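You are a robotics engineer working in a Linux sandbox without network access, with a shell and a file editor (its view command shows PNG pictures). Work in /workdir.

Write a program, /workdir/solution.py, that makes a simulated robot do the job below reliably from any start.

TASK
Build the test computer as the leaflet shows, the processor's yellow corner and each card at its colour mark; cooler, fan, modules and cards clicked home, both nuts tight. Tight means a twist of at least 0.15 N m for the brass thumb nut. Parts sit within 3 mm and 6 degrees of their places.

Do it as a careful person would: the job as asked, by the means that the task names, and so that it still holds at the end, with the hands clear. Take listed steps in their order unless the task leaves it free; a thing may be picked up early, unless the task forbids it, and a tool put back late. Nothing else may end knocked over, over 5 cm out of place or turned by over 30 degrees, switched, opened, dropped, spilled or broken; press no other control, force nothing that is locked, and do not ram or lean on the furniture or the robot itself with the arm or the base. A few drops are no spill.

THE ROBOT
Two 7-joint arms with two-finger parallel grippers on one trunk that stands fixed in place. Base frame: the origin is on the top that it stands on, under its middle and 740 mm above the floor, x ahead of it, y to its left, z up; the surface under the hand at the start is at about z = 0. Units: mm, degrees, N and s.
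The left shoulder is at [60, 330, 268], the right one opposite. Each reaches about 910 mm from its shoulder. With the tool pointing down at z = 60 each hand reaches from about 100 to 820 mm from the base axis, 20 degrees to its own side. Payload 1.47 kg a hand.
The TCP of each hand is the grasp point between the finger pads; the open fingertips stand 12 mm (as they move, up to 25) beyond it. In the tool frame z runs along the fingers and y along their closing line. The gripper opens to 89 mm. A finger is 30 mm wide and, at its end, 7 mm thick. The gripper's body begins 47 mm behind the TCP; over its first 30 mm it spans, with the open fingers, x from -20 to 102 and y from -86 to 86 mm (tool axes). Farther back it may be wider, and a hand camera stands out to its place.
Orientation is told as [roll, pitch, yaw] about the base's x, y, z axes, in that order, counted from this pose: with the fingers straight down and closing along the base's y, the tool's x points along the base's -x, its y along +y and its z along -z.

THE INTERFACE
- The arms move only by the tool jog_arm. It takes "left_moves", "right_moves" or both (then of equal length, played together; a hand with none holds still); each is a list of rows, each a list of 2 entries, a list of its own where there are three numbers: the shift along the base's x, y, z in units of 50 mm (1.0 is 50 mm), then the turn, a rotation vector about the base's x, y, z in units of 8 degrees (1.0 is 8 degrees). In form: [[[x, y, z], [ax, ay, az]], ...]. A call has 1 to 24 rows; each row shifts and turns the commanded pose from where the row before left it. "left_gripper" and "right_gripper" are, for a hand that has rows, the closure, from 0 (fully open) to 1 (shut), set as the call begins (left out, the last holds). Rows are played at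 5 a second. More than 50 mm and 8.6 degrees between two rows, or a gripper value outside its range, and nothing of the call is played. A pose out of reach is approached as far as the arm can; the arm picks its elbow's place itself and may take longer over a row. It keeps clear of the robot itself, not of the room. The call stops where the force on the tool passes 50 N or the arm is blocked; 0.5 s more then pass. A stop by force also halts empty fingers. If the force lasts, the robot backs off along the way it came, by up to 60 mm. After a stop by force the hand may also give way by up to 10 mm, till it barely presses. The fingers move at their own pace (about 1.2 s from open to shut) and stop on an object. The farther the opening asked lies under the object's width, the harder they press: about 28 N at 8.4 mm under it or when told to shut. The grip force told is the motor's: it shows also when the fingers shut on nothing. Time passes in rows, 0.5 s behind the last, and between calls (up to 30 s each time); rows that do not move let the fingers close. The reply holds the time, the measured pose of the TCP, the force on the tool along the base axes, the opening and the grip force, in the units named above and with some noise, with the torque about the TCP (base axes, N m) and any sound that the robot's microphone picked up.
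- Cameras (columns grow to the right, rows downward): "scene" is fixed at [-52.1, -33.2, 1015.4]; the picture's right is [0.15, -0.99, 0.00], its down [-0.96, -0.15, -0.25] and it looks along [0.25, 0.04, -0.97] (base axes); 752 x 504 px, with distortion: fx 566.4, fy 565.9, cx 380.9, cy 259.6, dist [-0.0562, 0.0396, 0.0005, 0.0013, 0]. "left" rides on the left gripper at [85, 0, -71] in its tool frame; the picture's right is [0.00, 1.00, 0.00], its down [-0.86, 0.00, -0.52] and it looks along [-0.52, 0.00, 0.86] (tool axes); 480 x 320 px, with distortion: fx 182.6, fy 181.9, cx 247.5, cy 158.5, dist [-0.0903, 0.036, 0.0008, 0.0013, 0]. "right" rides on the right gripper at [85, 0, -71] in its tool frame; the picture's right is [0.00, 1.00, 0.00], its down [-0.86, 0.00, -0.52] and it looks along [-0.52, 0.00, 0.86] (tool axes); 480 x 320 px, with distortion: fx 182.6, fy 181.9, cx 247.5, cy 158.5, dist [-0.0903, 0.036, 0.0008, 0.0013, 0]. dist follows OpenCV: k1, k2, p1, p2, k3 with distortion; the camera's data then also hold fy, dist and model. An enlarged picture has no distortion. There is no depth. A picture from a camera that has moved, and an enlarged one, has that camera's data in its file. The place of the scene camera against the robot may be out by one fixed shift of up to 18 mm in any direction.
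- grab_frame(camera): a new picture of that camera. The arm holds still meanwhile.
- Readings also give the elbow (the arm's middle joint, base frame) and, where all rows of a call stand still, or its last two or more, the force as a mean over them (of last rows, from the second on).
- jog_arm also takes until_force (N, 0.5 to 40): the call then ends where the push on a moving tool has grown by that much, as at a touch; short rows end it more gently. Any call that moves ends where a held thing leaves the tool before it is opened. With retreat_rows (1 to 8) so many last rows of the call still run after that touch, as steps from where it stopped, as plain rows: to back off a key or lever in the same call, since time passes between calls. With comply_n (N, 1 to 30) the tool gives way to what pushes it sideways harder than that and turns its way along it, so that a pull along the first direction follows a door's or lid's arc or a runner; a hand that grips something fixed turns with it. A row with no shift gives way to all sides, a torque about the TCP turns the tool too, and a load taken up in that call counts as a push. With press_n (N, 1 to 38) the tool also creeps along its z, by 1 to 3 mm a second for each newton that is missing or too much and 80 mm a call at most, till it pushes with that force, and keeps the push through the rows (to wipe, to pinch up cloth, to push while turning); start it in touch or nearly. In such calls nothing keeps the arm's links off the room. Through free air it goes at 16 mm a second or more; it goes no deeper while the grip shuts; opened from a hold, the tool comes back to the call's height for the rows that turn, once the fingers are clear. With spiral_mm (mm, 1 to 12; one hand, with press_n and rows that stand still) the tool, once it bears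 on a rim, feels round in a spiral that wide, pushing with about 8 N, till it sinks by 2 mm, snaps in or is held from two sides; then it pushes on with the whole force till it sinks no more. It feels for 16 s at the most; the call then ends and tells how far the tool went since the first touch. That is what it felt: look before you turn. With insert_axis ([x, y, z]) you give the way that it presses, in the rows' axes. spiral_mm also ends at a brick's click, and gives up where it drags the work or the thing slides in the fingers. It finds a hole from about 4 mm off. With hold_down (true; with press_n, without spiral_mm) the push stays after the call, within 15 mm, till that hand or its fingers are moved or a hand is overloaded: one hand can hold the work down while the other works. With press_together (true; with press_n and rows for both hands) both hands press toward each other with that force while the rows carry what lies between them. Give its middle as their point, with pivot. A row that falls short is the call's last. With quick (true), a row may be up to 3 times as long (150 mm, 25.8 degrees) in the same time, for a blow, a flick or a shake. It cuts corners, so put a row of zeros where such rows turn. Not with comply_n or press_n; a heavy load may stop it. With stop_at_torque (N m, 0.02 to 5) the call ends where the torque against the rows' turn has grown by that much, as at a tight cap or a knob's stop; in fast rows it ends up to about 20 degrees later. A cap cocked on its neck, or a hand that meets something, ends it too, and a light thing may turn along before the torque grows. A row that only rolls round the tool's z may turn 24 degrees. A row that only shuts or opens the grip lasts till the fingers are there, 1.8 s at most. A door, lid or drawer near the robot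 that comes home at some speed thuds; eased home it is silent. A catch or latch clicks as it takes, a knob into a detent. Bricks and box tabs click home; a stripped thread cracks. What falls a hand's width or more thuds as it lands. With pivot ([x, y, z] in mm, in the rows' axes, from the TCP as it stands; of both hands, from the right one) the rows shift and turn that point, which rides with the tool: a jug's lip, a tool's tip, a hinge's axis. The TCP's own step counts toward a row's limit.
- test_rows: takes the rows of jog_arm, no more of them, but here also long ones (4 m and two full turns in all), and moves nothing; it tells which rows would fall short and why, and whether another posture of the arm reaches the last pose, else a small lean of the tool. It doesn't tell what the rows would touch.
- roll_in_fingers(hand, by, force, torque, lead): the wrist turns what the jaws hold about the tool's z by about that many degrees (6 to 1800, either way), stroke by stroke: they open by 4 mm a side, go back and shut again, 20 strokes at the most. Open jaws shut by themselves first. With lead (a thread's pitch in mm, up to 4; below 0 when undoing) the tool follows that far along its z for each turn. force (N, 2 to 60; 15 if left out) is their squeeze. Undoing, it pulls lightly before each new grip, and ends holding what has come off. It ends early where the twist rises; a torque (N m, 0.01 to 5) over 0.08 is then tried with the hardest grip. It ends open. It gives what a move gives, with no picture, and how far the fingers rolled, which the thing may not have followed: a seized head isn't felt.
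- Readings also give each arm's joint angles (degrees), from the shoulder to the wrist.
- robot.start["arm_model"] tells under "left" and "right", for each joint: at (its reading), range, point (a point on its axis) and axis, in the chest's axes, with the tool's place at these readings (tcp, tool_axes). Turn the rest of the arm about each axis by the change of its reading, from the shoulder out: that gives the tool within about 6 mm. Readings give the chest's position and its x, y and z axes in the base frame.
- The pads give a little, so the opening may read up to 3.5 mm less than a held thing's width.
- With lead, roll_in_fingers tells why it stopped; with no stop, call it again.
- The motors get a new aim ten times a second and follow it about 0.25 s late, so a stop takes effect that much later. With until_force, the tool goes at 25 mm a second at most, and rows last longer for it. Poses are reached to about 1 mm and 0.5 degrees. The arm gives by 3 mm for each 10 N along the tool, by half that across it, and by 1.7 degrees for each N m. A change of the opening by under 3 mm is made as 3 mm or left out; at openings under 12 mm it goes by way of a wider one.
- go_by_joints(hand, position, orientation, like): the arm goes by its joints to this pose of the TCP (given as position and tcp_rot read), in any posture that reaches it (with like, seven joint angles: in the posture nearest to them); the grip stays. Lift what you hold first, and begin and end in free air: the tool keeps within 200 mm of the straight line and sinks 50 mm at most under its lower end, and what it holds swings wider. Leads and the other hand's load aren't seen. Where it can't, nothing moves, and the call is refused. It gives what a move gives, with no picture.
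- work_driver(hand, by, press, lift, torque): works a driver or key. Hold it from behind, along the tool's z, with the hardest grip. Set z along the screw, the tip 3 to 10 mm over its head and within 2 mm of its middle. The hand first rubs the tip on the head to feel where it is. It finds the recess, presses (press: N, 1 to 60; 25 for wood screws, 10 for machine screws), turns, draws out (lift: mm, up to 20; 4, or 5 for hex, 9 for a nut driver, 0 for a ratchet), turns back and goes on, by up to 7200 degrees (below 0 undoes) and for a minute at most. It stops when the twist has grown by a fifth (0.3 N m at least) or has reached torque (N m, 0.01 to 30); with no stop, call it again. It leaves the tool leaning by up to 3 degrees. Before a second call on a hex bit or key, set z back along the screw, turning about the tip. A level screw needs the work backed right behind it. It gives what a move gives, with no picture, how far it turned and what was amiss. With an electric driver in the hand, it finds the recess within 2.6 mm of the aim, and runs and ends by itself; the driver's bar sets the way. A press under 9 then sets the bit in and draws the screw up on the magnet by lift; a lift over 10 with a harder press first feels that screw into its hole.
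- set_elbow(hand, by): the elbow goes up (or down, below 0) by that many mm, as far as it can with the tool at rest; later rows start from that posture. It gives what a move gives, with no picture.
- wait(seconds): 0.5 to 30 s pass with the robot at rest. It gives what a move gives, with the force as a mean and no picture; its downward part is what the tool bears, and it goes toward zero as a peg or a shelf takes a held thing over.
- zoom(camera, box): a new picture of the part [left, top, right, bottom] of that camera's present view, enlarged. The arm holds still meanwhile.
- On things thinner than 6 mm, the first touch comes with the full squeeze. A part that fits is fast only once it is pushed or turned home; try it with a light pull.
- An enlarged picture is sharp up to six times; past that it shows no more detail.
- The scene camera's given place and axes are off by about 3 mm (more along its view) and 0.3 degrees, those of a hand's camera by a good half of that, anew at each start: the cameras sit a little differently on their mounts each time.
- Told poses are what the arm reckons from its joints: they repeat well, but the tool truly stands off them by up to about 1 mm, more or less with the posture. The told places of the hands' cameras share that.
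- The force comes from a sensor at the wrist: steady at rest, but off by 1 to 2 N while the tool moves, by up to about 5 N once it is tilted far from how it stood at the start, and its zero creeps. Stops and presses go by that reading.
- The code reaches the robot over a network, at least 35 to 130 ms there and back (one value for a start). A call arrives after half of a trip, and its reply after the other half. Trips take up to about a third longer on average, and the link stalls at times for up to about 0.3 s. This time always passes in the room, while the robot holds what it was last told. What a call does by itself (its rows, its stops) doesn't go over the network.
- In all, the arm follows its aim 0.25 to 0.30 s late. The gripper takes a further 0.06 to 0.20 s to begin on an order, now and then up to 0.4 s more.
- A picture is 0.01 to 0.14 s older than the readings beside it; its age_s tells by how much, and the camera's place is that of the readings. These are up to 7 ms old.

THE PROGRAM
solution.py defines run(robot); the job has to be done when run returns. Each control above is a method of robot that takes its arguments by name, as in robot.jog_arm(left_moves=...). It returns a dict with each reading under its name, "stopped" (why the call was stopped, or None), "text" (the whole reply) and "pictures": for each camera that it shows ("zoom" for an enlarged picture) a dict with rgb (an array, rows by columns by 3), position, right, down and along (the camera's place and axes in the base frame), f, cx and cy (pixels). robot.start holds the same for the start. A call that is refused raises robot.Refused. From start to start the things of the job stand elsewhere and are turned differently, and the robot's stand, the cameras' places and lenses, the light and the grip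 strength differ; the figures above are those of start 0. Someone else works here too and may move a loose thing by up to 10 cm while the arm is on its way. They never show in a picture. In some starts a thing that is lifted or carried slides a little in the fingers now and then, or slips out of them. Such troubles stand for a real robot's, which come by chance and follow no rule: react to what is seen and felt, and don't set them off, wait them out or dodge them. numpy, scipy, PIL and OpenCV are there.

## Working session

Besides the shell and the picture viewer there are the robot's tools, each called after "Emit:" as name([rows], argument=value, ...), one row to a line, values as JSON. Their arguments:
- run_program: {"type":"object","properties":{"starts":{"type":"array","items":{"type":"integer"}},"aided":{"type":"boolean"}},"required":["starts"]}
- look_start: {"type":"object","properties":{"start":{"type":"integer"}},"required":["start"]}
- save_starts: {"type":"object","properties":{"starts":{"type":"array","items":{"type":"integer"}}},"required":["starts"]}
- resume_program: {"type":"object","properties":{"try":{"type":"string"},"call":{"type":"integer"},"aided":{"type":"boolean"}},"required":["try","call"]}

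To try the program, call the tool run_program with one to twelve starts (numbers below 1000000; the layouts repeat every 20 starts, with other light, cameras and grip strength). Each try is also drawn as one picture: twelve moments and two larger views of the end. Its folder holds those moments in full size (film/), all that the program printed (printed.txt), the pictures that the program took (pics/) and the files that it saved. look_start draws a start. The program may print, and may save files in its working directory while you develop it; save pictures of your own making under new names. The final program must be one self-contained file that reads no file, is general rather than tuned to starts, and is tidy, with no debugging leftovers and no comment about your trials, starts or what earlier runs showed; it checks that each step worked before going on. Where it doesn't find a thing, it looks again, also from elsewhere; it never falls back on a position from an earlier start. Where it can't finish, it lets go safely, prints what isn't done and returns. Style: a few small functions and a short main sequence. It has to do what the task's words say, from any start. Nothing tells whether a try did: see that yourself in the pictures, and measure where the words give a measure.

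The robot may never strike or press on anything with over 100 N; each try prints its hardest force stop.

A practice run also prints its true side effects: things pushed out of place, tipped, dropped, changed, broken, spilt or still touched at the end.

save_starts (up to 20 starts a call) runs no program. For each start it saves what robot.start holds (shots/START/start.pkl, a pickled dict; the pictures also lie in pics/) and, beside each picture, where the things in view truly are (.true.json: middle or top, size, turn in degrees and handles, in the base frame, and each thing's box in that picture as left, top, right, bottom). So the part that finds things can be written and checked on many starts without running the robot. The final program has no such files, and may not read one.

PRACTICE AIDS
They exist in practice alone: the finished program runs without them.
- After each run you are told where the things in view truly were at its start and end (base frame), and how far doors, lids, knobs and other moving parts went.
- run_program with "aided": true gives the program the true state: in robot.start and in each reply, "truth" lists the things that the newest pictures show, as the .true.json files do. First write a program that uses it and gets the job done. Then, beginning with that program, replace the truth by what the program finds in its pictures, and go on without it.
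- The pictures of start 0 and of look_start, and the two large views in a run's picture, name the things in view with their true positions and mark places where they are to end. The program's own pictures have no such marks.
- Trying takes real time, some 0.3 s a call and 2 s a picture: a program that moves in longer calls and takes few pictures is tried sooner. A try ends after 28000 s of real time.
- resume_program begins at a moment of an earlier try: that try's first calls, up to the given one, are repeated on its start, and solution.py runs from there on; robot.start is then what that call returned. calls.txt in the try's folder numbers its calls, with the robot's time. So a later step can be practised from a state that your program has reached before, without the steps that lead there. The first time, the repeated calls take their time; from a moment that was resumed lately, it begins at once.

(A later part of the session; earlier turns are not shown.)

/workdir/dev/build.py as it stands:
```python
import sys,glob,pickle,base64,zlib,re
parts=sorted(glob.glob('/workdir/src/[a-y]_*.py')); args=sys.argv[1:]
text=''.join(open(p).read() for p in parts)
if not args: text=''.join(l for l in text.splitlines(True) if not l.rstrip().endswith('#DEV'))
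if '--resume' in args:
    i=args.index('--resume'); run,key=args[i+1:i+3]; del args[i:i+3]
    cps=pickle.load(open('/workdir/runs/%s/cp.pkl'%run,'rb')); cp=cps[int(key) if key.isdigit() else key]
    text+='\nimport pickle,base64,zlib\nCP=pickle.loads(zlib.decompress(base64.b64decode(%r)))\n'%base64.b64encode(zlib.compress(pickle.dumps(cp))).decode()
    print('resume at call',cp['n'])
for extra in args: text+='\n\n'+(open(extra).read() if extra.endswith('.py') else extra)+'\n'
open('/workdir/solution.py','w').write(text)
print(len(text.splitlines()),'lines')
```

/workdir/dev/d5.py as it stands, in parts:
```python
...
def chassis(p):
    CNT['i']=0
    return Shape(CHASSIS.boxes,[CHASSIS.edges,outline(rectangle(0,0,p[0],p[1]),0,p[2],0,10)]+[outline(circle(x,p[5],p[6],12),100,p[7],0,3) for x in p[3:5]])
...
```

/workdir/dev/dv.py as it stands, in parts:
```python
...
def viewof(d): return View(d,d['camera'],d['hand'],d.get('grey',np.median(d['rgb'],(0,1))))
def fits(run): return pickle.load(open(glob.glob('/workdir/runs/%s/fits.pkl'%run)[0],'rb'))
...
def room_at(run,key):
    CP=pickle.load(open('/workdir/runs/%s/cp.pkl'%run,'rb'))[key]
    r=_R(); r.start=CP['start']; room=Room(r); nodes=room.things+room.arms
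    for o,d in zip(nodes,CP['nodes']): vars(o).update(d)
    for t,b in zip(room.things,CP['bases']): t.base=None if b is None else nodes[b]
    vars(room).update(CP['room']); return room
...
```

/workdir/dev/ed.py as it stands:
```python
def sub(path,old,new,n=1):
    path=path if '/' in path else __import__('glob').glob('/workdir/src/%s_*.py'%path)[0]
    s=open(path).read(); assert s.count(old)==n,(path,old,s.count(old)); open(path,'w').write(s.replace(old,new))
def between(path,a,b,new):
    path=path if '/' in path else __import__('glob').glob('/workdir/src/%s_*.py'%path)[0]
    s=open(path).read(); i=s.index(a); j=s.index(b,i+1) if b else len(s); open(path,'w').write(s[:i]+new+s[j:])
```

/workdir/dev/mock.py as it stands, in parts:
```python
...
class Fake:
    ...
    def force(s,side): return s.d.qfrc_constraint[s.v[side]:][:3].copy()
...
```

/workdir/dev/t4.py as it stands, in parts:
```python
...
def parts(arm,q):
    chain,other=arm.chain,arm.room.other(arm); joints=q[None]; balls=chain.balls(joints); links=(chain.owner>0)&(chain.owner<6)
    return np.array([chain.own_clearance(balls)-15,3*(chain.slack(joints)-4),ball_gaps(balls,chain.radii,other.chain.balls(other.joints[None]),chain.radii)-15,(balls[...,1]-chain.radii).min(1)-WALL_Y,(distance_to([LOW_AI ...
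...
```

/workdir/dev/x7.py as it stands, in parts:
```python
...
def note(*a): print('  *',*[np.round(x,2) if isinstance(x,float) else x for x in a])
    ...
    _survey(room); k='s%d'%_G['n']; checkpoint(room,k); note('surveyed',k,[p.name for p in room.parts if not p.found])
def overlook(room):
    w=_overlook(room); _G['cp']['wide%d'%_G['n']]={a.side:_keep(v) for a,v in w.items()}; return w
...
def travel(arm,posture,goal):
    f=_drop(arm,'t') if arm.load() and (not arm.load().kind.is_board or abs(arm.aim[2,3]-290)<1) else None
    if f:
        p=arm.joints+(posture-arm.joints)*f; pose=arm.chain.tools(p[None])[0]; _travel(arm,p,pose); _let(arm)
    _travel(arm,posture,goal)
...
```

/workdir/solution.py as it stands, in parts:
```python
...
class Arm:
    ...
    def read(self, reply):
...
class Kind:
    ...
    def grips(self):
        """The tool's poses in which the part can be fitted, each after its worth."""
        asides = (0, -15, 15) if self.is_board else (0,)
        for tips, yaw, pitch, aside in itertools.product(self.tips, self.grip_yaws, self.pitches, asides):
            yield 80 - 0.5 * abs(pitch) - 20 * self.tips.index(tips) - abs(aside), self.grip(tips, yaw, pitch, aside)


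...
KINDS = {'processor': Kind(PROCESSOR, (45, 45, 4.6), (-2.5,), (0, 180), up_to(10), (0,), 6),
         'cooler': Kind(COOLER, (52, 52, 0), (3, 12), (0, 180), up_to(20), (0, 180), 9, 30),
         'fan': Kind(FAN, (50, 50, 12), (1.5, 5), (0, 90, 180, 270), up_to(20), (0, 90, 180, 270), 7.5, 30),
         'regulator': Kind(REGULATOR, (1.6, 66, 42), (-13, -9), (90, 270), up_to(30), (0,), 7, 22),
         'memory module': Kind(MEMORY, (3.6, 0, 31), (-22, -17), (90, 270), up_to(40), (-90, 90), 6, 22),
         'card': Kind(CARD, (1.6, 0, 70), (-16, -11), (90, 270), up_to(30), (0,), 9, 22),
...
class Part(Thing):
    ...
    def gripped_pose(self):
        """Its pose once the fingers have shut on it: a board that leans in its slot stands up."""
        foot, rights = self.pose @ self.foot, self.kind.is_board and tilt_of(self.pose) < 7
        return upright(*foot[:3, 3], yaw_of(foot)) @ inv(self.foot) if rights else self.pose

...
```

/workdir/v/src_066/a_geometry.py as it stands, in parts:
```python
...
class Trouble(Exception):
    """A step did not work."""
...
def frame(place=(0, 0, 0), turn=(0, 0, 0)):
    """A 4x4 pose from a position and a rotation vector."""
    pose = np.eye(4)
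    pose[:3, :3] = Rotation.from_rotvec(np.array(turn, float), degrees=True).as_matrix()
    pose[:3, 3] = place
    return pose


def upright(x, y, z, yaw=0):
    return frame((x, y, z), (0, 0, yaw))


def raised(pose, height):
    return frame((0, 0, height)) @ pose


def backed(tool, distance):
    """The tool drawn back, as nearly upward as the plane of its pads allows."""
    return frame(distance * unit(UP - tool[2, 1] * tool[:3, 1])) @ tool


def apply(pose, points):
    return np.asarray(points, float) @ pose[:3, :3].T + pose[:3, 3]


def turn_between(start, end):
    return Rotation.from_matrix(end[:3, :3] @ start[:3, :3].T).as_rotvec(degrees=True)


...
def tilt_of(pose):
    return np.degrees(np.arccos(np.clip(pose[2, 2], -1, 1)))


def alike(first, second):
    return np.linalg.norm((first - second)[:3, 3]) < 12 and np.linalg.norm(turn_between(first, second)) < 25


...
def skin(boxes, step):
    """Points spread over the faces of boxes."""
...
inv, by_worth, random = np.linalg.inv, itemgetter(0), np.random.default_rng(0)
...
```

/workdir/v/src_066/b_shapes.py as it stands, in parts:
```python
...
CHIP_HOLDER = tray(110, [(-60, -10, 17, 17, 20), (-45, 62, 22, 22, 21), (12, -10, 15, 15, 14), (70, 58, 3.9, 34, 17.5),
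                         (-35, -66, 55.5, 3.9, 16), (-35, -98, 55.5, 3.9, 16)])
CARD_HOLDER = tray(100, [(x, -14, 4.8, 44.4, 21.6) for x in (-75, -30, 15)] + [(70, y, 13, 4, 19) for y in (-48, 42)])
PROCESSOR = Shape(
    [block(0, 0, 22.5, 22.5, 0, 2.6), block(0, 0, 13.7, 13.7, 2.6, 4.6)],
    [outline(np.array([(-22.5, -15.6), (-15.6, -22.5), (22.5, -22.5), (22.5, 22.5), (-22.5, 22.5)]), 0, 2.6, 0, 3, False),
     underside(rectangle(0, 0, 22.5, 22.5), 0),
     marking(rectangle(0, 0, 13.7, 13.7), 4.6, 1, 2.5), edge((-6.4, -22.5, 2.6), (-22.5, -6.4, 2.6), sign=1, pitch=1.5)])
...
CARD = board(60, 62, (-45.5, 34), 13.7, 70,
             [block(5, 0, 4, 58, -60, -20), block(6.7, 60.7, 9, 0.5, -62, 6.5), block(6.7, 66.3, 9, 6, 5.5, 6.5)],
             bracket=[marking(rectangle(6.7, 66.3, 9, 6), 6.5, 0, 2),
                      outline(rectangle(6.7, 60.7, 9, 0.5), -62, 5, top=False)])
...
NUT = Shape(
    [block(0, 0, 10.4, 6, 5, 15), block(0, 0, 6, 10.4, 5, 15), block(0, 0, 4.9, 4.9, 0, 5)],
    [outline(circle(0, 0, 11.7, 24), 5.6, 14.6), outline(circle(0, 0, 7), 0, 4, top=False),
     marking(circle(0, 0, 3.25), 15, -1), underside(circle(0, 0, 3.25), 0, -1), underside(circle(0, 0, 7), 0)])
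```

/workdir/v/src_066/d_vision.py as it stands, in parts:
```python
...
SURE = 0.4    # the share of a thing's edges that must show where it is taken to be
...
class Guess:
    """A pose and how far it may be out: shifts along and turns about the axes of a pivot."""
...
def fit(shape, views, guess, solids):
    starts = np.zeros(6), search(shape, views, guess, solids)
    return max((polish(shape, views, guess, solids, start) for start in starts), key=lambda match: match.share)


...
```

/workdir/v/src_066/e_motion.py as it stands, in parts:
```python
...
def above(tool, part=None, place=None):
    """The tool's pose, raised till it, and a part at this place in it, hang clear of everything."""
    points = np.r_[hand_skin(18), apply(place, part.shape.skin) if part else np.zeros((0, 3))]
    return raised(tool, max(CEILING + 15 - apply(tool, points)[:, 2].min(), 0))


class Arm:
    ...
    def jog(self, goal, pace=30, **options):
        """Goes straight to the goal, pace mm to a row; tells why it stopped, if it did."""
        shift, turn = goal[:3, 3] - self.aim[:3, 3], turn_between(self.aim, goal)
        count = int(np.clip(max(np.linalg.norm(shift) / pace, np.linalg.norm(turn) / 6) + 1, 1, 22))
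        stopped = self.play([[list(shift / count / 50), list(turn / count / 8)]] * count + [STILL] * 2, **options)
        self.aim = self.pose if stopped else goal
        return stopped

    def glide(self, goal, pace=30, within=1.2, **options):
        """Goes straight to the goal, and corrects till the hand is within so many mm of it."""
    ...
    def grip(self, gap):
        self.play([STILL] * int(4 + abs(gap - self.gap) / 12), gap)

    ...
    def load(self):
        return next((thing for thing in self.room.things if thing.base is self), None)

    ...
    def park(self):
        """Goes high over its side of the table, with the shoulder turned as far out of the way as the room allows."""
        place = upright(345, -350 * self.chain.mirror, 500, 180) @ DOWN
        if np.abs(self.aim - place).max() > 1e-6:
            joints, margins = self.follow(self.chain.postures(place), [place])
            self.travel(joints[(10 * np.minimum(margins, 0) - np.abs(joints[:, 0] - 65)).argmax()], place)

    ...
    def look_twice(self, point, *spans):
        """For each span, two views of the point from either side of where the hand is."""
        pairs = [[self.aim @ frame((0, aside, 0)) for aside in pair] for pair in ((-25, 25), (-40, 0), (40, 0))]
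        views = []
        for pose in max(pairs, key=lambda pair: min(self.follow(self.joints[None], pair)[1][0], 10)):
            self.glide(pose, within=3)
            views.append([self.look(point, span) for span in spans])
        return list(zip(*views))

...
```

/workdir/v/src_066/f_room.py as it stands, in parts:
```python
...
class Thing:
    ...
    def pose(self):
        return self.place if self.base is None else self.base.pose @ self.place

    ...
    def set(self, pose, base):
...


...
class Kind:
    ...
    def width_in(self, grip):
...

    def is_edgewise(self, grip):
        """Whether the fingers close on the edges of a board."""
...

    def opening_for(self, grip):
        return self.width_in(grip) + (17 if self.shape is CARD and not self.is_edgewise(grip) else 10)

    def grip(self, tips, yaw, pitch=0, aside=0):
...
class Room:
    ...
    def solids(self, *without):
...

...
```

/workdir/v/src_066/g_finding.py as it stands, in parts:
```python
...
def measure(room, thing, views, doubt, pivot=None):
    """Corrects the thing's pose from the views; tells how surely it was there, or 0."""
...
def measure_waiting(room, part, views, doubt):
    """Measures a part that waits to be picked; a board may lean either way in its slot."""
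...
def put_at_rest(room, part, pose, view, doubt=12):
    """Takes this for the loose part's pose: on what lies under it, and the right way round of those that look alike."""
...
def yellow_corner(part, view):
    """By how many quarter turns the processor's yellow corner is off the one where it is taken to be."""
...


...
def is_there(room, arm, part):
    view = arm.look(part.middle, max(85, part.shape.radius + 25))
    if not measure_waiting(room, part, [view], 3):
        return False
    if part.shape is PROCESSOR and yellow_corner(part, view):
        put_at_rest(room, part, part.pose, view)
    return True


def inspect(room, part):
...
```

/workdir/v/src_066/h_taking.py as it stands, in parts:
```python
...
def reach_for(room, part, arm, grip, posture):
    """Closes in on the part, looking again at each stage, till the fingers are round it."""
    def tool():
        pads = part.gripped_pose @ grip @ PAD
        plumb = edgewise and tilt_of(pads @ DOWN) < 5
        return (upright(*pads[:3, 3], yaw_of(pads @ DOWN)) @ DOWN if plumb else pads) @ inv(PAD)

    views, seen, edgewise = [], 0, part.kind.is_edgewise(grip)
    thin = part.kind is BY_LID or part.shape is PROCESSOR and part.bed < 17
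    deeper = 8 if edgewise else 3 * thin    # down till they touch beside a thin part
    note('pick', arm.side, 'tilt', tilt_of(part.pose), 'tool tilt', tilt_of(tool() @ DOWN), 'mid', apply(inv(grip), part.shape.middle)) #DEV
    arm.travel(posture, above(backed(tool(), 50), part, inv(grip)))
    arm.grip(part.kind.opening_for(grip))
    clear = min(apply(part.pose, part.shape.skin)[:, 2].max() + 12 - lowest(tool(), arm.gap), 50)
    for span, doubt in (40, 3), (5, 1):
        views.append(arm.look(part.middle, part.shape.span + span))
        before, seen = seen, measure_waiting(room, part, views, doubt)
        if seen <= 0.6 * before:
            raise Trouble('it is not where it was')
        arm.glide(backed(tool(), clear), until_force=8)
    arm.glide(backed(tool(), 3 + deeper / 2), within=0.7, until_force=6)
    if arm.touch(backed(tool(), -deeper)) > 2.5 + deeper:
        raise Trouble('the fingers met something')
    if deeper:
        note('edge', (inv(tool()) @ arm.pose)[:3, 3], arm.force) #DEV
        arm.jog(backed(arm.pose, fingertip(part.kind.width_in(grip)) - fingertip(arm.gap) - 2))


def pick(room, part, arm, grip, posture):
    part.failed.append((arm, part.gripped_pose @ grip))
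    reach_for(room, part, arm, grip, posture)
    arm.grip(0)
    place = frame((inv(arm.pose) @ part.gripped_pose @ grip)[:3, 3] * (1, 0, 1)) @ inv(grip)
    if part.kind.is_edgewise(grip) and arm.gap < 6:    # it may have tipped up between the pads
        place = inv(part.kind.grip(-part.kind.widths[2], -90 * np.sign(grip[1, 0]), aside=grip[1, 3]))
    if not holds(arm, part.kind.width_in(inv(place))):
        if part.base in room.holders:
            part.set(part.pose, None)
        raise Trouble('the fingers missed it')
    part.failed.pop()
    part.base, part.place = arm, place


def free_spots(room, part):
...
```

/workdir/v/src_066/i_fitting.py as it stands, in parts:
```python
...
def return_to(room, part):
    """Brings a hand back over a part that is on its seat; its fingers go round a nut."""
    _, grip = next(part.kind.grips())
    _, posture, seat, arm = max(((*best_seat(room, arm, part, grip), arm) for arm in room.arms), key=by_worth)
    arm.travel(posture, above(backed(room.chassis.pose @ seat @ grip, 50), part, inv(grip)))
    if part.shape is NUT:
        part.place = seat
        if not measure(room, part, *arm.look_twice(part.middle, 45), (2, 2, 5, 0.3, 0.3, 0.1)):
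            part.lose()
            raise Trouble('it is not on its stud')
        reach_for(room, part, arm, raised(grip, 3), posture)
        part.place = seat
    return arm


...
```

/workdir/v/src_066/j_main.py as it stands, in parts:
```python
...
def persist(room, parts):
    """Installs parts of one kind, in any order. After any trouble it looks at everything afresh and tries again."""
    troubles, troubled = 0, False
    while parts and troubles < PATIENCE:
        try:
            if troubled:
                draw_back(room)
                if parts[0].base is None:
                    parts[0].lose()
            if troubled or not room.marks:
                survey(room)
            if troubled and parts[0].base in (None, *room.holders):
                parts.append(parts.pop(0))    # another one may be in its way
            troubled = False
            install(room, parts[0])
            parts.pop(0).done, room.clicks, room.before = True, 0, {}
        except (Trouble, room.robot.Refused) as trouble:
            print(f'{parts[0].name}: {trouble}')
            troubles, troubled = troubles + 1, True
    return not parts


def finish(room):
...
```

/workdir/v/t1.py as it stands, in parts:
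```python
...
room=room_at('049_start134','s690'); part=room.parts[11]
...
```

```bash
cd /workdir; f(){ awk -v a=$2 -v b=$3 '/^  #/{n=substr($1,2)+0} n>=a && n<=b' runs/069_start$1/printed.txt | cut -c1-${4:-190}; }; f 313 112 160 125; grep -n "SURE" src/d_vision.py
```

```text
  #114 186s go_ r  p[313.4, -223.7, 359.9] r[-4.2, -3.9, -175.5] F[0.6, 0.1, -0.4] g60.3/0 [1, -38, 11, 127, 12, 94, 6] 
  #115 187s go_ r  p[261.4, -220.6, 170.7] r[0.0, -10.0, 170.3] F[0.6, 0.1, -0.1] g60.3/0 [-14, -47, 34, 158, 28, 76, 9] 
  #116 188s jog r {'gripper': 0.33} p[261.6, -220.5, 171.0] r[-0.1, -10.0, 170.3] F[0.5, 0.3, -0.3] g60.3/0  
  fit#66 FAN 0.98 [-1.17 -1.49 -0.    0.   -0.   -0.07]
  #118 194s jog r {'force': 8} p[260.8, -221.9, 61.7] r[-0.1, -10.0, 170.3] F[0.5, 0.3, 0.0] g60.3/0  
  fit#67 FAN 0.84 [-0.05 -0.35  0.07 -0.    0.01  0.09]
  #120 196s jog r {'force': 8} p[260.8, -221.9, 61.7] r[-0.1, -10.0, 170.3] F[0.6, 0.4, -0.2] g60.3/0  
  #121 198s jog r {'force': 6} p[260.3, -222.1, 43.1] r[-0.1, -10.0, 170.3] F[0.6, 0.2, 0.2] g60.3/0  
  #122 199s jog r {'force': 4} p[260.7, -222.1, 40.1] r[-0.1, -10.0, 170.3] F[0.6, 0.3, 0.0] g60.3/0  
  #123 202s jog r {'gripper': 1.0} p[260.7, -222.2, 40.2] r[0.0, -10.0, 170.3] F[0.5, 0.3, 0.4] g50.1/27  
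  #124 204s jog r  p[260.5, -222.2, 60.4] r[0.0, -10.0, 170.3] F[0.4, 0.3, -0.7] g50.1/27  
  #125 206s jog r  p[260.4, -222.5, 171.1] r[0.0, -10.0, 170.3] F[0.3, 0.1, -0.4] g50.1/27  
  * seat 35.0 0.0
  #126 208s go_ r  p[299.9, -79.6, 223.1] r[-6.8, -9.5, -148.1] F[0.2, 0.4, -0.2] g50.1/26 [23, -18, 16, 134, 13, 72, 2] 
  #127 210s go_ r  p[307.1, 79.1, 170.3] r[0.0, -10.0, -115.7] F[0.0, -0.1, -0.7] g50.1/27 [60, 12, 0, 110, -1, 68, -5] 
  #128 211s jog r  p[284.2, 89.8, 170.4] r[0.1, -10.1, -115.7] F[0.0, 0.1, 0.0] g50.1/27  
  #130 213s jog r  p[329.7, 67.7, 170.7] r[0.1, -10.1, -115.7] F[0.1, 0.4, -0.1] g50.1/26  
  fit#68 CHASSIS 0.85 [-0.05  1.63 -0.79  0.02 -0.   -0.11]
  fit#69 FAN 0.64 [-0.24 -0.06  0.49  0.01 -0.85 -0.01]
  fit#70 FAN 0.71 [-0.8  -0.04  1.13  0.01 -1.34  0.  ]
  fit#71 FAN 0.71 [-0.8  -0.04  1.16  0.02 -1.43  0.  ]
  #133 215s jog r  p[306.7, 80.5, 170.2] r[0.0, -9.0, -115.7] F[0.2, -0.1, 0.2] g50.1/27  
  #134 219s jog r {'force': 8} p[306.9, 81.0, 102.2] r[0.2, -8.6, -115.7] F[0.1, 0.4, 0.1] g50.1/27  
  fit#72 CHASSIS 0.81 [ 0.01 -0.09  0.06 -0.    0.   -0.  ]
  fit#73 FAN 0.72 [-0.11 -0.06  0.02  0.01  0.46  0.01]
  fit#74 FAN 0.74 [-0.17 -0.06  0.06  0.01  0.53  0.  ]
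  fit#75 FAN 0.74 [-0.17 -0.06  0.04  0.01  0.59  0.  ]
  #136 222s jog r {'force': 6} p[306.8, 81.0, 95.4] r[0.0, -9.1, -115.7] F[0.3, -0.1, 3.0] g50.1/27  
  #137 223s jog r {'force': 6} p[306.8, 81.1, 95.4] r[0.0, -9.2, -115.7] F[-1.4, -0.1, 4.8] g50.1/27  
  #138 224s jog r {'force': 6} p[306.8, 81.1, 95.3] r[0.0, -9.3, -115.7] F[-1.9, -0.7, 6.7] g50.1/27  
  #139 226s jog r {'force': 6} p[306.8, 81.1, 95.3] r[0.0, -9.2, -115.7] F[-3.4, -0.7, 8.9] g50.1/27  
  #140 227s jog r {'force': 6} p[306.9, 81.2, 95.2] r[0.0, -9.4, -115.7] F[-4.9, -2.5, 11.4] g50.1/27  
  #141 228s jog r  p[307.0, 81.0, 95.3] r[0.0, -9.0, -115.8] F[-6.5, -2.4, 13.5] g50.1/27  
  #142 229s jog r  p[307.0, 81.1, 95.1] r[0.0, -8.9, -115.8] F[-5.3, -1.7, 14.2] g50.1/26  
  #143 231s jog r  p[307.1, 81.1, 94.8] r[-0.1, -8.8, -115.7] F[-6.1, -2.4, 16.1] g50.1/27  
  #144 232s jog r  p[307.4, 81.2, 94.8] r[-0.1, -8.9, -115.7] F[-7.2, -2.2, 16.5] g50.1/27  
  #145 233s jog r  p[307.6, 81.3, 94.8] r[0.0, -8.9, -115.4] F[-5.5, -0.8, 15.1] g50.1/27  
  #146 234s jog r {'force': 4} p[307.5, 81.3, 94.8] r[0.0, -8.9, -115.4] F[-0.4, -0.2, 0.8] g50.1/26  stopped in row 2 (right
  * touch 10.04
  #147 237s jog r  p[307.6, 81.5, 94.8] r[0.0, -8.8, -115.4] F[-0.3, -0.6, 5.7] g50.1/27  
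  #148 240s jog r  p[307.6, 81.5, 94.8] r[0.0, -8.8, -115.5] F[-0.2, -2.0, 11.2] g50.1/26  
  #149 242s jog r  p[307.5, 81.4, 94.8] r[0.0, -8.7, -115.4] F[0.4, 0.6, 15.0] g50.1/27  
  * pressed [ -0.93   0.02 -10.02] [ 0.4  0.6 15. ]
  #150 244s jog r  p[307.3, 82.1, 94.8] r[0.0, -8.8, -115.5] F[0.2, -1.0, 3.1] g50.1/27  
  #151 246s jog r  p[307.4, 82.1, 94.8] r[0.0, -8.8, -115.4] F[-1.3, 0.6, 2.7] g50.1/27  
  #152 247s jog r  p[307.7, 82.2, 94.9] r[-0.2, -9.0, -115.7] F[-2.5, 0.9, 4.4] g50.1/27  
  #153 248s jog r  p[310.1, 79.7, 94.9] r[0.0, -9.0, -116.1] F[-1.4, 0.8, 4.6] g50.1/28  
  #154 249s jog r  p[310.2, 80.0, 95.1] r[0.2, -9.4, -115.8] F[0.5, -0.8, 6.6] g50.1/27  
  #155 251s jog r  p[310.2, 80.0, 95.0] r[0.0, -9.2, -115.8] F[0.6, -3.8, 9.1] g50.1/27  
  #156 252s jog r {'force': 4} p[309.2, 80.0, 94.9] r[0.1, -9.0, -116.0] F[0.3, 0.3, 0.5] g50.1/27  stopped in row 3 (right h
  * touch 10.14
  #157 255s jog r  p[307.6, 79.9, 93.6] r[0.1, -9.0, -115.9] F[1.0, -0.6, 2.3] g50.1/27  
  #158 257s jog r  p[307.1, 79.1, 89.9] r[0.2, -8.9, -115.8] F[2.5, 1.8, 1.2] g50.1/27  
  #159 260s jog r  p[307.7, 79.0, 89.2] r[0.0, -8.9, -115.7] F[1.3, 2.8, 4.8] g50.1/27  
  #160 263s jog r  p[307.8, 79.1, 89.1] r[0.0, -8.9, -115.7] F[-0.4, 0.2, 10.9] g50.1/28  
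84:SURE = 0.4    # the share of a thing's edges that must show where it is taken to be
```

```bash
cd /workdir; export PYTHONPATH=$PYTHONPATH:dev; sed -n '/^def search/,/^def polish/p' src/d_vision.py; cat > dev/sb.py <<'E'
from dv import *
import glob,pickle,multiprocessing as mp
HOMES={'MEMORY':(CHIP_HOLDER,[upright(-35,y,43.3,-90) for y in (-66,-98)]),'REGULATOR':(CHIP_HOLDER,[upright(70,58,54)]),'CARD':(CARD_HOLDER,[upright(x,-8.5,84.3) for x in (15,-30,-75)])}
def job(a):
    cv2.setNumThreads(1)
    tag,f=a; shape=globals()[f['name']]; H,homes=HOMES[f['name']]
    hs=[p for p,b in f['solids'] if b.shape==H.boxes.shape and np.allclose(b,H.boxes)]
    if not hs: return ''
    allv=[viewof(d) for d in f['views']]; foot=upright(0,0,shape.skin[:,2].min()+3)
    others=[(p,b) for p,b in f['solids'] if not(b.shape==H.boxes.shape and np.allclose(b,H.boxes))]
    hp=hs[0]; out='%s %-4s'%(tag,f['name'][:4]); cur=f['prior']
    for views,d in [(allv[:k+1],(3,1)[k]) for k in range(len(allv))]:
        m=fit(H,views,Guess(hp,frame(apply(cur,shape.middle)),(d,d,d/2,0.1,0.1,d/3)),others+[(cur,shape.boxes)])
        D=inv(hp)@m.pose; hp=m.pose
        home=min((hp@h for h in homes),key=lambda h:np.linalg.norm((h-f['pose'])[:3,3])); F=home@foot
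        ms=[fit(shape,views,Guess(F@frame(turn=(0,l,0))@inv(foot),F,(0.4,2,0.3,0.2,1,0.3)),others+[(hp,H.boxes)]) for l in (-4,0,4)]
        n=max(ms,key=lambda m:m.share); cur=n.pose; R=inv(F)@n.pose@foot
        out+=' | H %.2f %s B %s x%4.1f t%4.1f'%(m.share,' '.join('%4.1f'%v for v in D[:3,3]),' '.join('%.2f'%m.share for m in ms),R[0,3],turn_between(np.eye(4),R)[1])
    return out+' | old %.2f'%f['share']
if __name__=='__main__':
    jobs=[]
    for p in sorted(glob.glob(sys.argv[1])):
        for f in pickle.load(open(p,'rb')):
            if f['name'] in sys.argv[2].split(',') and 'doubt' in f and abs(f['doubt'][0]-float(sys.argv[3]))<.01 and f['doubt'][4]==3 and (sys.argv[3]!='2' or f['views'][0]['camera'][2,3]>400): jobs.append((p.split('/')[-2][-3:]+':%d'%f['n'],f))
    with mp.Pool(2) as P:
        for l in P.imap(job,jobs[::int(sys.argv[4])]): print(l)
E
time python3 dev/sb.py 'runs/069_start*/fits.pkl' MEMORY,REGULATOR,CARD 0.667 1;  time python3 dev/sb.py 'runs/069_start*/fits.pkl' MEMORY,REGULATOR,CARD 2 2
```

```text
def search(shape, views, guess, solids):
    """The change of the guess that lays the shape's edges best on the pictures' edges."""
    doubt, cues = guess.doubt, []
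    for view in views:
        points, normals, signs = view.edges(shape, guess.pose, solids)
        some = random.permutation(len(points))[:160]
        pixels = view.f / np.linalg.norm(apply(guess.pose, shape.middle) - view.eye)
        cues.append((view, edge_maps(view.rgb), points[some], edge_weights(normals, signs)[some], pixels))
    leaders, count = np.zeros((1, 6)), max(sum(len(cue[2]) for cue in cues), 1)
    for spread in (1, 0.45, 0.2, 0.1, 0.05):
        changes = np.r_[leaders, random.choice(leaders, 2500) + random.normal(size=(2500, 6)) * doubt * spread]
        poses, scores = guess.changed(changes), np.zeros(len(changes))
        for view, maps, points, weights, pixels in cues:
            blur = max(0.5, 0.2 * spread * doubt[:3].max() * pixels)
            u, v = np.rint(view.project(placed(poses, points))).astype(int).T
            layers = cv2.GaussianBlur(maps, (0, 0), blur)[v.clip(0, len(maps) - 1), u.clip(0, maps.shape[1] - 1)]
            scores += np.einsum('pnk,pk->n', layers, weights) * np.hypot(1, blur / 1.3) / count
        order = np.argsort(0.008 * ((changes / doubt) ** 2).sum(1) - scores)
        leaders = changes[order[:round(10 + 50 * spread)]]
    return leaders[0]


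def polish(shape, views, guess, solids, change):
306:163 REGU | H 0.98  0.7  0.1 -0.7 B 0.81 0.52 0.56 x 0.0 t-4.5 | H 0.94  0.0  0.0  0.1 B 0.86 0.53 0.39 x 0.1 t-4.8 | old 0.74
306:209 MEMO | H 0.95  1.5  2.5 -0.1 B 0.93 0.86 0.83 x 0.2 t-3.6 | H 0.87  0.1  0.1  0.0 B 0.72 0.79 0.57 x 0.1 t 0.3 | old 0.87
306:247 MEMO | H 0.91  1.2  3.1 -0.5 B 0.69 0.74 0.69 x-0.3 t-0.9 | H 0.88  0.0 -0.2 -0.1 B 0.76 0.70 0.62 x 0.1 t-4.0 | old 0.84
306:285 CARD | H 0.96 -0.7  0.2 -0.9 B 0.47 0.74 0.78 x 0.0 t 3.9 | H 0.94  0.0  0.0  0.1 B 0.34 0.72 0.75 x-0.0 t 3.8 | old 0.73
306:329 CARD | H 0.95 -0.9  0.1 -0.6 B 0.32 0.49 0.74 x 0.0 t 4.2 | H 0.94  0.1  0.0  0.1 B 0.23 0.50 0.74 x 0.0 t 4.2 | old 0.78
306:368 CARD | H 0.96 -0.8 -0.0 -1.0 B 0.38 0.50 0.75 x-0.1 t 4.2 | H 0.94  0.3  0.0  0.1 B 0.42 0.50 0.72 x-0.2 t 4.1 | old 0.76
313:267 REGU | H 0.98  1.3  3.2 -0.6 B 0.80 0.77 0.68 x 0.1 t-4.2 | H 0.82  0.0  0.0  0.0 B 0.44 0.56 0.57 x-0.1 t 4.1 | old 0.44
313:297 REGU | H 0.91  3.4  1.5 -0.8 B 0.77 0.69 0.64 x-0.0 t-4.6 | H 0.90  0.0  0.1  0.1 B 0.85 0.49 0.44 x 0.1 t-4.9 | old 0.81
313:336 MEMO | H 0.95  1.6  1.5 -2.1 B 0.91 0.82 0.82 x-0.1 t-4.4 | H 0.80  0.1  0.2 -0.1 B 0.83 0.55 0.43 x-0.3 t-4.8 | old 0.71
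313:375 MEMO | H 0.92  1.9  3.6 -1.4 B 0.91 0.75 0.72 x-0.4 t-5.0 | H 0.89  0.0  0.1 -0.1 B 0.90 0.71 0.67 x-0.3 t-5.1 | old 0.77
313:413 CARD | H 0.96 -0.9 -0.0 -1.5 B 0.33 0.50 0.72 x-0.1 t 2.7 | H 0.92  0.1  0.0  0.1 B 0.45 0.45 0.70 x-0.1 t 2.5 | old 0.70
313:445 CARD | H 0.94 -0.8  0.2 -1.4 B 0.51 0.46 0.69 x-0.1 t 4.0 | H 0.88  0.2  0.0  0.2 B 0.50 0.50 0.69 x-0.2 t 2.8 | old 0.72
313:485 CARD | H 0.93 -0.7  0.7 -1.2 B 0.53 0.52 0.69 x-0.2 t 4.0 | H 0.93  0.1  0.1  0.0 B 0.48 0.53 0.68 x-0.2 t 4.1 | old 0.76
315:150 REGU | H 0.91  0.8 -0.8 -0.8 B 0.77 0.54 0.53 x 0.2 t-3.1 | H 0.82  0.0  0.0  0.1 B 0.79 0.58 0.36 x 0.0 t-5.5 | old 0.76
315:250 MEMO | H 0.94 -0.1 -1.4 -0.6 B 0.90 0.84 0.87 x-0.2 t-4.6 | H 0.83  0.0 -0.1  0.2 B 0.87 0.77 0.52 x-0.2 t-4.6 | old 0.69
315:287 MEMO | H 0.98  0.6  3.3 -0.5 B 0.91 0.80 0.65 x-0.3 t-4.8 | H 0.89 -0.0  0.1  0.1 B 0.92 0.69 0.45 x-0.3 t-4.7 | old 0.76
316:172 REGU | H 0.98  1.7  3.9 -0.4 B 0.75 0.55 0.59 x 0.1 t-4.7 | H 0.96  0.0  0.0 -0.0 B 0.77 0.51 0.42 x 0.1 t-4.9 | old 0.69
316:259 MEMO | H 0.96  1.0  3.6 -0.7 B 0.81 0.90 0.83 x-0.6 t-1.6 | H 0.88  0.0  0.0  0.1 B 0.84 0.85 0.50 x-0.6 t-1.9 | old 0.70
321:167 REGU | H 0.98  3.3 -0.2 -0.4 B 0.84 0.87 0.76 x-0.3 t 0.0 | H 0.95  0.1 -0.0  0.1 B 0.85 0.62 0.60 x 0.2 t-4.5 | old 0.80
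321:204 MEMO | H 0.98  1.8  0.0 -1.4 B 0.90 0.85 0.86 x 0.3 t-3.2 | H 0.84  0.0 -0.1  0.2 B 0.87 0.91 0.50 x-0.5 t-1.6 | old 0.81
321:242 MEMO | H 0.92  1.7  1.3 -0.7 B 0.57 0.80 0.91 x 0.3 t 4.9 | H 0.86  0.1 -0.0  0.1 B 0.63 0.68 0.85 x 0.2 t 4.5 | old 0.81
321:280 CARD | H 0.92  1.3 -5.4 -1.3 B 0.50 0.74 0.79 x 0.0 t 2.8 | H 0.92  0.3 -0.0  0.1 B 0.50 0.68 0.68 x-0.0 t 2.7 | old 0.72
321:319 CARD | H 0.96  0.6 -4.0 -0.9 B 0.55 0.51 0.76 x 0.0 t 4.1 | H 0.93  0.2 -0.1 -0.0 B 0.48 0.80 0.82 x-0.1 t 4.1 | old 0.74
321:365 CARD | H 0.97  2.1 -6.0 -1.6 B 0.39 0.74 0.74 x 0.2 t 2.0 | H 0.96  0.0  0.0  0.1 B 0.49 0.69 0.73 x-0.3 t 2.6 | old 0.64
322:220 REGU | H 0.98 -0.1  3.1 -0.3 B 0.76 0.49 0.53 x 0.0 t-4.5 | H 0.92  0.0  0.0  0.0 B 0.81 0.44 0.39 x 0.0 t-4.7 | old 0.76
322:258 MEMO | H 0.95 -0.9  2.6 -1.8 B 0.91 0.91 0.81 x 0.1 t-3.5 | H 0.88 -0.0 -0.1  0.2 B 0.91 0.94 0.48 x-0.6 t-1.8 | old 0.79
322:295 MEMO | H 0.96 -1.2  4.6 -1.5 B 0.81 0.78 0.67 x-0.2 t-4.6 | H 0.90 -0.0  0.0 -0.0 B 0.87 0.64 0.62 x-0.1 t-4.2 | old 0.74
322:333 CARD | H 0.96 -0.3 -2.1 -1.9 B 0.43 0.64 0.67 x 0.0 t 3.8 | H 0.92  0.1  0.0  0.1 B 0.50 0.47 0.66 x-0.0 t 2.5 | old 0.67
322:371 CARD | H 0.95  0.2 -2.0 -2.0 B 0.41 0.66 0.77 x-0.0 t 3.9 | H 0.94  0.2  0.0  0.2 B 0.52 0.66 0.70 x-0.1 t 3.9 | old 0.74
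322:418 CARD | H 0.97  0.4 -1.8 -2.1 B 0.38 0.53 0.79 x-0.2 t 4.0 | H 0.96  0.0  0.0  0.1 B 0.52 0.67 0.74 x-0.2 t 4.0 | old 0.79
306:19 REGU | H 1.00 -0.3  2.0  0.0 B 0.85 0.88 0.84 x 0.1 t 0.3 | old 0.77
306:21 MEMO | H 0.74  1.2 -1.1  0.0 B 0.18 0.06 0.21 x 0.4 t 4.2 | old 0.65
306:23 CARD | H 0.88  0.8 -0.2 -1.3 B 0.50 0.62 0.67 x-0.2 t 3.1 | old 0.69
313:18 REGU | H 0.95  0.0  3.8 -0.1 B 0.80 0.84 0.70 x 0.1 t 0.1 | old 0.54
313:20 MEMO | H 0.63  1.0  1.1 -0.2 B 0.18 0.17 0.17 x-0.0 t-4.1 | old 0.60
313:22 CARD | H 0.90  0.3 -0.2 -1.3 B 0.52 0.70 0.64 x 0.3 t 2.4 | old 0.87
313:215 REGU | H 0.95 -0.1  3.7 -0.8 B 0.84 0.79 0.72 x 0.4 t-2.1 | old 0.61
313:217 MEMO | H 0.63  0.2  0.7 -0.4 B 0.14 0.14 0.19 x-0.1 t 3.7 | old 0.60
313:219 CARD | H 0.90  0.1  0.0 -1.2 B 0.53 0.65 0.66 x-0.2 t 3.2 | old 0.89
313:281 REGU | H 0.97  0.1  3.9 -0.8 B 0.84 0.79 0.69 x 0.4 t-2.1 | old 0.72
313:283 MEMO | H 0.66  0.3  0.8 -0.4 B 0.15 0.15 0.18 x 0.0 t 4.1 | old 0.78
313:285 CARD | H 0.93  0.2 -0.1 -1.3 B 0.54 0.88 0.66 x 0.5 t 2.3 | old 0.88
313:432 CARD | H 0.93  0.1 -0.1 -1.1 B 0.50 0.71 0.65 x 0.0 t 1.8 | old 0.87
315:19 REGU | H 0.84 -0.1 -1.1 -0.0 B 0.81 0.72 0.72 x 0.6 t-1.8 | old 0.81
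315:21 MEMO | H 0.72  1.2 -0.2 -0.0 B 0.85 0.32 0.32 x-0.9 t-6.8 | old 0.60
315:23 CARD | H 0.96  0.4 -0.2 -1.7 B 0.50 0.73 0.79 x-0.3 t 3.1 | old 0.71
315:169 MEMO | H 0.85  0.8  0.6 -0.2 B 0.89 0.79 0.18 x-0.3 t-4.9 | old 0.87
315:171 CARD | H 0.90  0.3 -0.4 -1.8 B 0.46 0.77 0.80 x-0.2 t 2.1 | old 0.79
315:173 CARD | H 0.99  0.3 -0.3 -1.7 B 0.60 0.97 0.87 x 0.3 t 2.5 | old 0.86
316:20 MEMO | H 0.77  0.5  0.1 -0.0 B 0.83 0.10 0.05 x-1.0 t-7.1 | old 0.74
316:22 CARD | H 0.86  0.2 -0.5 -2.1 B 0.39 0.66 0.73 x-0.0 t 3.4 | old 0.66
316:24 CARD | H 0.78  0.9  0.1 -0.8 B 0.55 0.97 0.97 x 0.3 t 2.3 | old 0.96
316:193 MEMO | H 0.62  0.2  3.5 -0.4 B 0.91 0.45 0.32 x-0.7 t-6.2 | old 0.87
316:195 CARD | H 0.93  0.5 -0.4 -2.0 B 0.49 0.66 0.71 x-0.1 t 3.2 | old 0.74
321:21 REGU | H 0.88 -0.3  2.0  0.2 B 0.72 0.77 0.89 x-0.5 t 1.9 | old 0.80
321:23 MEMO | H 0.70  1.0 -1.2 -0.2 B 0.13 0.08 0.06 x-0.1 t-4.1 | old 0.64
321:25 CARD | H 0.82  1.1 -3.3 -1.7 B 0.61 0.65 0.69 x-0.2 t 3.5 | old 0.63
322:19 REGU | H 0.78 -0.1 -1.1 -0.0 B 0.70 0.79 0.77 x-0.0 t 0.4 | old 0.82
322:21 MEMO | H 0.84  0.8 -0.1 -0.0 B 0.74 0.39 0.30 x-1.0 t-7.1 | old 0.61
322:23 CARD | H 0.94  0.5 -0.2 -1.8 B 0.58 0.71 0.79 x-0.2 t 3.1 | old 0.72
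322:155 REGU | H 0.78 -0.0 -0.7 -0.0 B 0.60 0.70 0.74 x-0.6 t 1.6 | old 0.82
322:157 MEMO | H 0.58  1.1  4.6 -0.5 B 0.51 0.72 0.63 x-0.8 t-0.9 | old 0.60
322:159 CARD | H 0.96  0.5 -0.3 -1.9 B 0.57 0.73 0.80 x-0.2 t 3.2 | old 0.74
real	0m34.291s
user	1m1.075s
sys	0m2.432s

real	0m13.267s
user	0m23.446s
sys	0m0.349s
```

```bash
cd /workdir; export PYTHONPATH=$PYTHONPATH:dev; python3 - <<'E'
from ed import *
sub('g','''def overlook(room):''','''def measure_in_slot(room, part, views):
    """Measures a board against its holder from close by: its foot stands in the slot, but it may lean either way."""
    holder = part.base
    if not (part.kind.is_board and holder in room.holders
            and measure(room, holder, views, (3, 3, 1.5, 0.1, 0.1, 1), frame(part.middle))):
        return 0
    foot = part.home.pose @ part.foot
    leans = [foot @ frame(turn=(0, lean, 0)) @ inv(part.foot) for lean in (-4, 0, 4)]
    pose, share, _ = max((fit(part.shape, views, Guess(pose, foot, (0.4, 2, 0.3, 0.2, 1, 0.3)), room.solids(part))
                          for pose in leans), key=lambda match: match.share)
    if share > SURE:
        part.set(pose, holder)
    holder.place = raised(holder.place, -holder.place[2, 3])
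    return share * (share > SURE)


def overlook(room):''')
sub('g','''    if part.shape is PROCESSOR and yellow_corner(part, view):
        put_at_rest(room, part, part.pose, view)
''','''    if part.shape is PROCESSOR and yellow_corner(part, view):
        put_at_rest(room, part, part.pose, view)
    if part.kind.is_board and part.base:
        part.place = part.home.place
''')
sub('h','''        before, seen = seen, measure_waiting(room, part, views, doubt)
''','''        before, seen = seen, measure_in_slot(room, part, views) or measure_waiting(room, part, views, doubt)
''')
sub('h','''def pick(room, part, arm, grip, posture):
    part.failed.append((arm, part.gripped_pose @ grip))
    reach_for(room, part, arm, grip, posture)
    arm.grip(0)
''','''def draw_out(arm, unloaded, opening):
    """Draws a board out of its slot; if the holder hangs on to it, sets both down again."""
    start = arm.aim
    arm.jog(raised(start, 12), 4)
    note('drawn', arm.force - unloaded) #DEV
    if unloaded[2] - arm.force[2] > 2.2:
        arm.jog(start, 3)
        arm.grip(opening)
        raise Trouble('it binds in its slot')


def pick(room, part, arm, grip, posture):
    part.failed.append((arm, part.gripped_pose @ grip))
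    reach_for(room, part, arm, grip, posture)
    unloaded = arm.force
    arm.grip(0)
    note('shut', arm.force - unloaded) #DEV
''')
sub('h','''        raise Trouble('the fingers missed it')
    part.failed.pop()
''','''        raise Trouble('the fingers missed it')
    if part.kind.is_board and tilt_of(part.pose) < 15:
        draw_out(arm, unloaded, part.kind.opening_for(grip))
    part.failed.pop()
''')
sub('f','''        return self.width_in(grip) + (17 if self.shape is CARD and not self.is_edgewise(grip) else 10)
''','''        """A board that leans in its slot needs the more room, the taller it is."""
        return self.width_in(grip) + (7 + self.widths[2] / 7 if self.is_board and not self.is_edgewise(grip) else 10)
''')
sub('e','''            self.glide(pose, within=3)
            views.append(''','''            self.glide(pose, within=15)
            views.append(''')
sub('e','''        if np.abs(self.aim - place).max() > 1e-6:
''','''        if not alike(self.aim, place):
''')
sub('i','''    arm.travel(posture, above(backed(room.chassis.pose @ seat @ grip, 50), part, inv(grip)))
    if part.shape is NUT:''','''    arm.grip(part.kind.opening_for(grip))
    arm.travel(posture, above(backed(room.chassis.pose @ seat @ grip, 50), part, inv(grip)))
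    if part.shape is NUT:''')
sub('j','''            troubles, troubled = troubles + 1, True
''','''            troubles, troubled = troubles + 1, True
            if troubles % 3 == 0 and not parts[0].kind.is_board:    # if it is held, it is set down and taken anew
                parts[0].ready = False
''')
E
grep -n "ready" src/*.py | cut -c1-170; grep -h -A1 "jog . {'gripper': 1.0}" runs/069_start3{06,21}/printed.txt | grep "g[1-4]\.[0-9]/" | cut -c1-120 | head -30
```

```text
src/e_motion.py:138:        shunned = chain.owner < (6 if other.load() and not other.load().ready else 7)    # hands may meet to pass a part
src/f_room.py:91:        self.ready, self.failed = False, []    # whether it can be fitted as it is held; grips that came to nothing
src/h_taking.py:207:        part.ready = True
src/h_taking.py:214:    if not part.ready:
src/h_taking.py:302:    part.ready = bool(choice)
src/h_taking.py:318:        elif part.ready:
src/j_main.py:57:                parts[0].ready = False
  #167 266s jog r {'gripper': 1.0} p[341.4, -289.3, 65.8] r[-0.2, 0.0, -2.3] F[0.5, -3.2, 0.3] g1.5/24  
  #168 268s jog r  p[342.0, -288.0, 85.9] r[0.1, 0.1, -2.4] F[0.0, 0.5, -0.5] g1.5/24  
  #213 344s jog l {'gripper': 1.0} p[222.7, -181.4, 45.7] r[-0.3, 0.1, -92.1] F[-2.2, -0.7, 0.3] g3.7/26  
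  #214 346s jog l  p[224.7, -181.3, 65.8] r[-0.1, 0.0, -92.0] F[0.3, -0.6, -0.1] g3.7/26  
  #251 415s jog r {'gripper': 1.0} p[193.2, -164.5, 48.9] r[0.3, 39.9, 88.0] F[-2.9, 1.6, 0.4] g4.1/26  
  #252 416s jog r  p[194.6, -164.4, 68.8] r[0.0, 39.9, 87.9] F[0.3, 0.6, -0.2] g3.7/26  
  #289 480s jog l {'gripper': 1.0} p[311.6, 331.2, 92.8] r[0.0, 0.1, -3.6] F[0.7, -0.1, 0.8] g1.5/24  
  #290 482s jog l  p[312.0, 331.6, 112.8] r[-0.1, 0.1, -3.6] F[0.4, -0.5, 0.1] g1.5/23  
  #333 558s jog l {'gripper': 1.0} p[314.9, 376.5, 92.7] r[0.1, 0.0, -3.3] F[0.6, -0.6, 0.8] g1.5/24  
  #334 559s jog l  p[314.9, 376.9, 112.4] r[0.1, 0.1, -3.2] F[0.6, -0.8, -0.1] g1.5/24  
  #372 626s jog l {'gripper': 1.0} p[321.6, 421.5, 94.6] r[-0.1, 10.0, -3.2] F[0.3, -0.5, 0.9] g1.5/24  
  #373 628s jog l  p[321.7, 421.6, 115.1] r[-0.1, 10.0, -3.1] F[0.4, -0.7, 0.1] g1.5/24  
  #171 305s jog r {'gripper': 1.0} p[345.1, -273.8, 65.2] r[-0.2, -0.2, -0.1] F[0.8, -2.8, -0.4] g1.6/24  
  #172 307s jog r  p[345.2, -272.5, 85.9] r[0.1, 0.0, -0.1] F[-0.3, 0.5, -0.9] g1.6/24  
  #208 364s jog r {'gripper': 1.0} p[220.9, -163.4, 47.8] r[-0.1, -10.2, -89.9] F[-3.6, 1.1, 0.3] g4.0/26  
  #209 366s jog r  p[222.2, -163.3, 67.7] r[0.2, -10.1, -90.0] F[0.2, 0.1, -1.0] g4.0/26  
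  #246 431s jog l {'gripper': 1.0} p[188.6, -167.7, 46.0] r[0.0, 0.2, -89.9] F[-0.2, -0.2, -0.2] g3.6/25  
  #247 433s jog l  p[188.9, -167.9, 65.4] r[0.1, 0.2, -89.9] F[0.1, -0.1, -0.5] g3.6/26  
  #284 501s jog l {'gripper': 1.0} p[249.6, 341.6, 94.7] r[0.0, 9.9, -10.7] F[-0.2, 0.2, -0.1] g1.6/24  
  #285 502s jog l  p[249.4, 341.8, 114.4] r[-0.1, 9.9, -10.7] F[-0.1, -0.2, -0.7] g1.6/24  
  #323 568s jog l {'gripper': 1.0} p[254.4, 388.3, 92.7] r[0.4, 0.1, 169.9] F[-0.2, -1.9, 0.0] g1.6/24  
  #324 570s jog l  p[254.5, 388.3, 112.8] r[0.2, 0.1, 170.1] F[-0.1, -0.2, -1.0] g1.6/24  
  #369 638s jog l {'gripper': 1.0} p[262.0, 431.5, 92.9] r[0.0, 0.0, -10.5] F[0.1, -0.1, -0.1] g1.6/23  
  #370 640s jog l  p[262.0, 431.0, 113.0] r[0.1, 0.0, -10.5] F[0.1, 0.0, -0.6] g1.6/25  
```

```bash
cd /workdir; python3 dev/build.py dev/log.py dev/x7.py; python3 -c "import ast;ast.parse(open('solution.py').read())"; python3 -m pyflakes solution.py 2>/dev/null | head; export PYTHONPATH=$PYTHONPATH:dev; cat > /tmp/t.py <<'E'
from dv import *
F=fits('069_start316'); room=room_at('069_start316',4); part=room.parts[4]
f=[f for f in F if f['name']=='MEMORY' and f['n']==259][0]
views=[viewof(d) for d in f['views']]
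print(part.gripped_pose[:3,3], tilt_of(part.pose), room.holders[0].pose[:3,3])
t=time.time(); print(measure_in_slot(room,part,views[:1]), part.gripped_pose[:3,3], tilt_of(part.pose), room.holders[0].pose[:3,3])
print(measure_in_slot(room,part,views), part.gripped_pose[:3,3], tilt_of(part.pose), room.holders[0].pose[:3,3], time.time()-t)
print(measure_in_slot(room,room.parts[10],views), measure_in_slot(room,room.parts[3],views), [ (k,v.opening_for(next(v.grips())[1])) for k,v in KINDS.items()])
E
python3 /tmp/t.py
```

```text
2201 lines
[ 273.45 -218.82   43.26] 4.486907727828421 [ 330.25 -252.53    0.  ]
0.9117647058823529 [ 268.41 -218.64   43.3 ] 1.6612516781169724 [ 333.84 -253.54    0.  ]
0.8495145631067961 [ 268.51 -218.46   43.31] 1.8718213702371276 [ 333.87 -253.5     0.  ] 1.6803386211395264
0 0 [('processor', 55), ('cooler', 62), ('fan', 60), ('regulator', 14.6), ('memory module', 15.028571428571428), ('card', 18.6), ('clamp bar', 24), ('nut', 34)]
```

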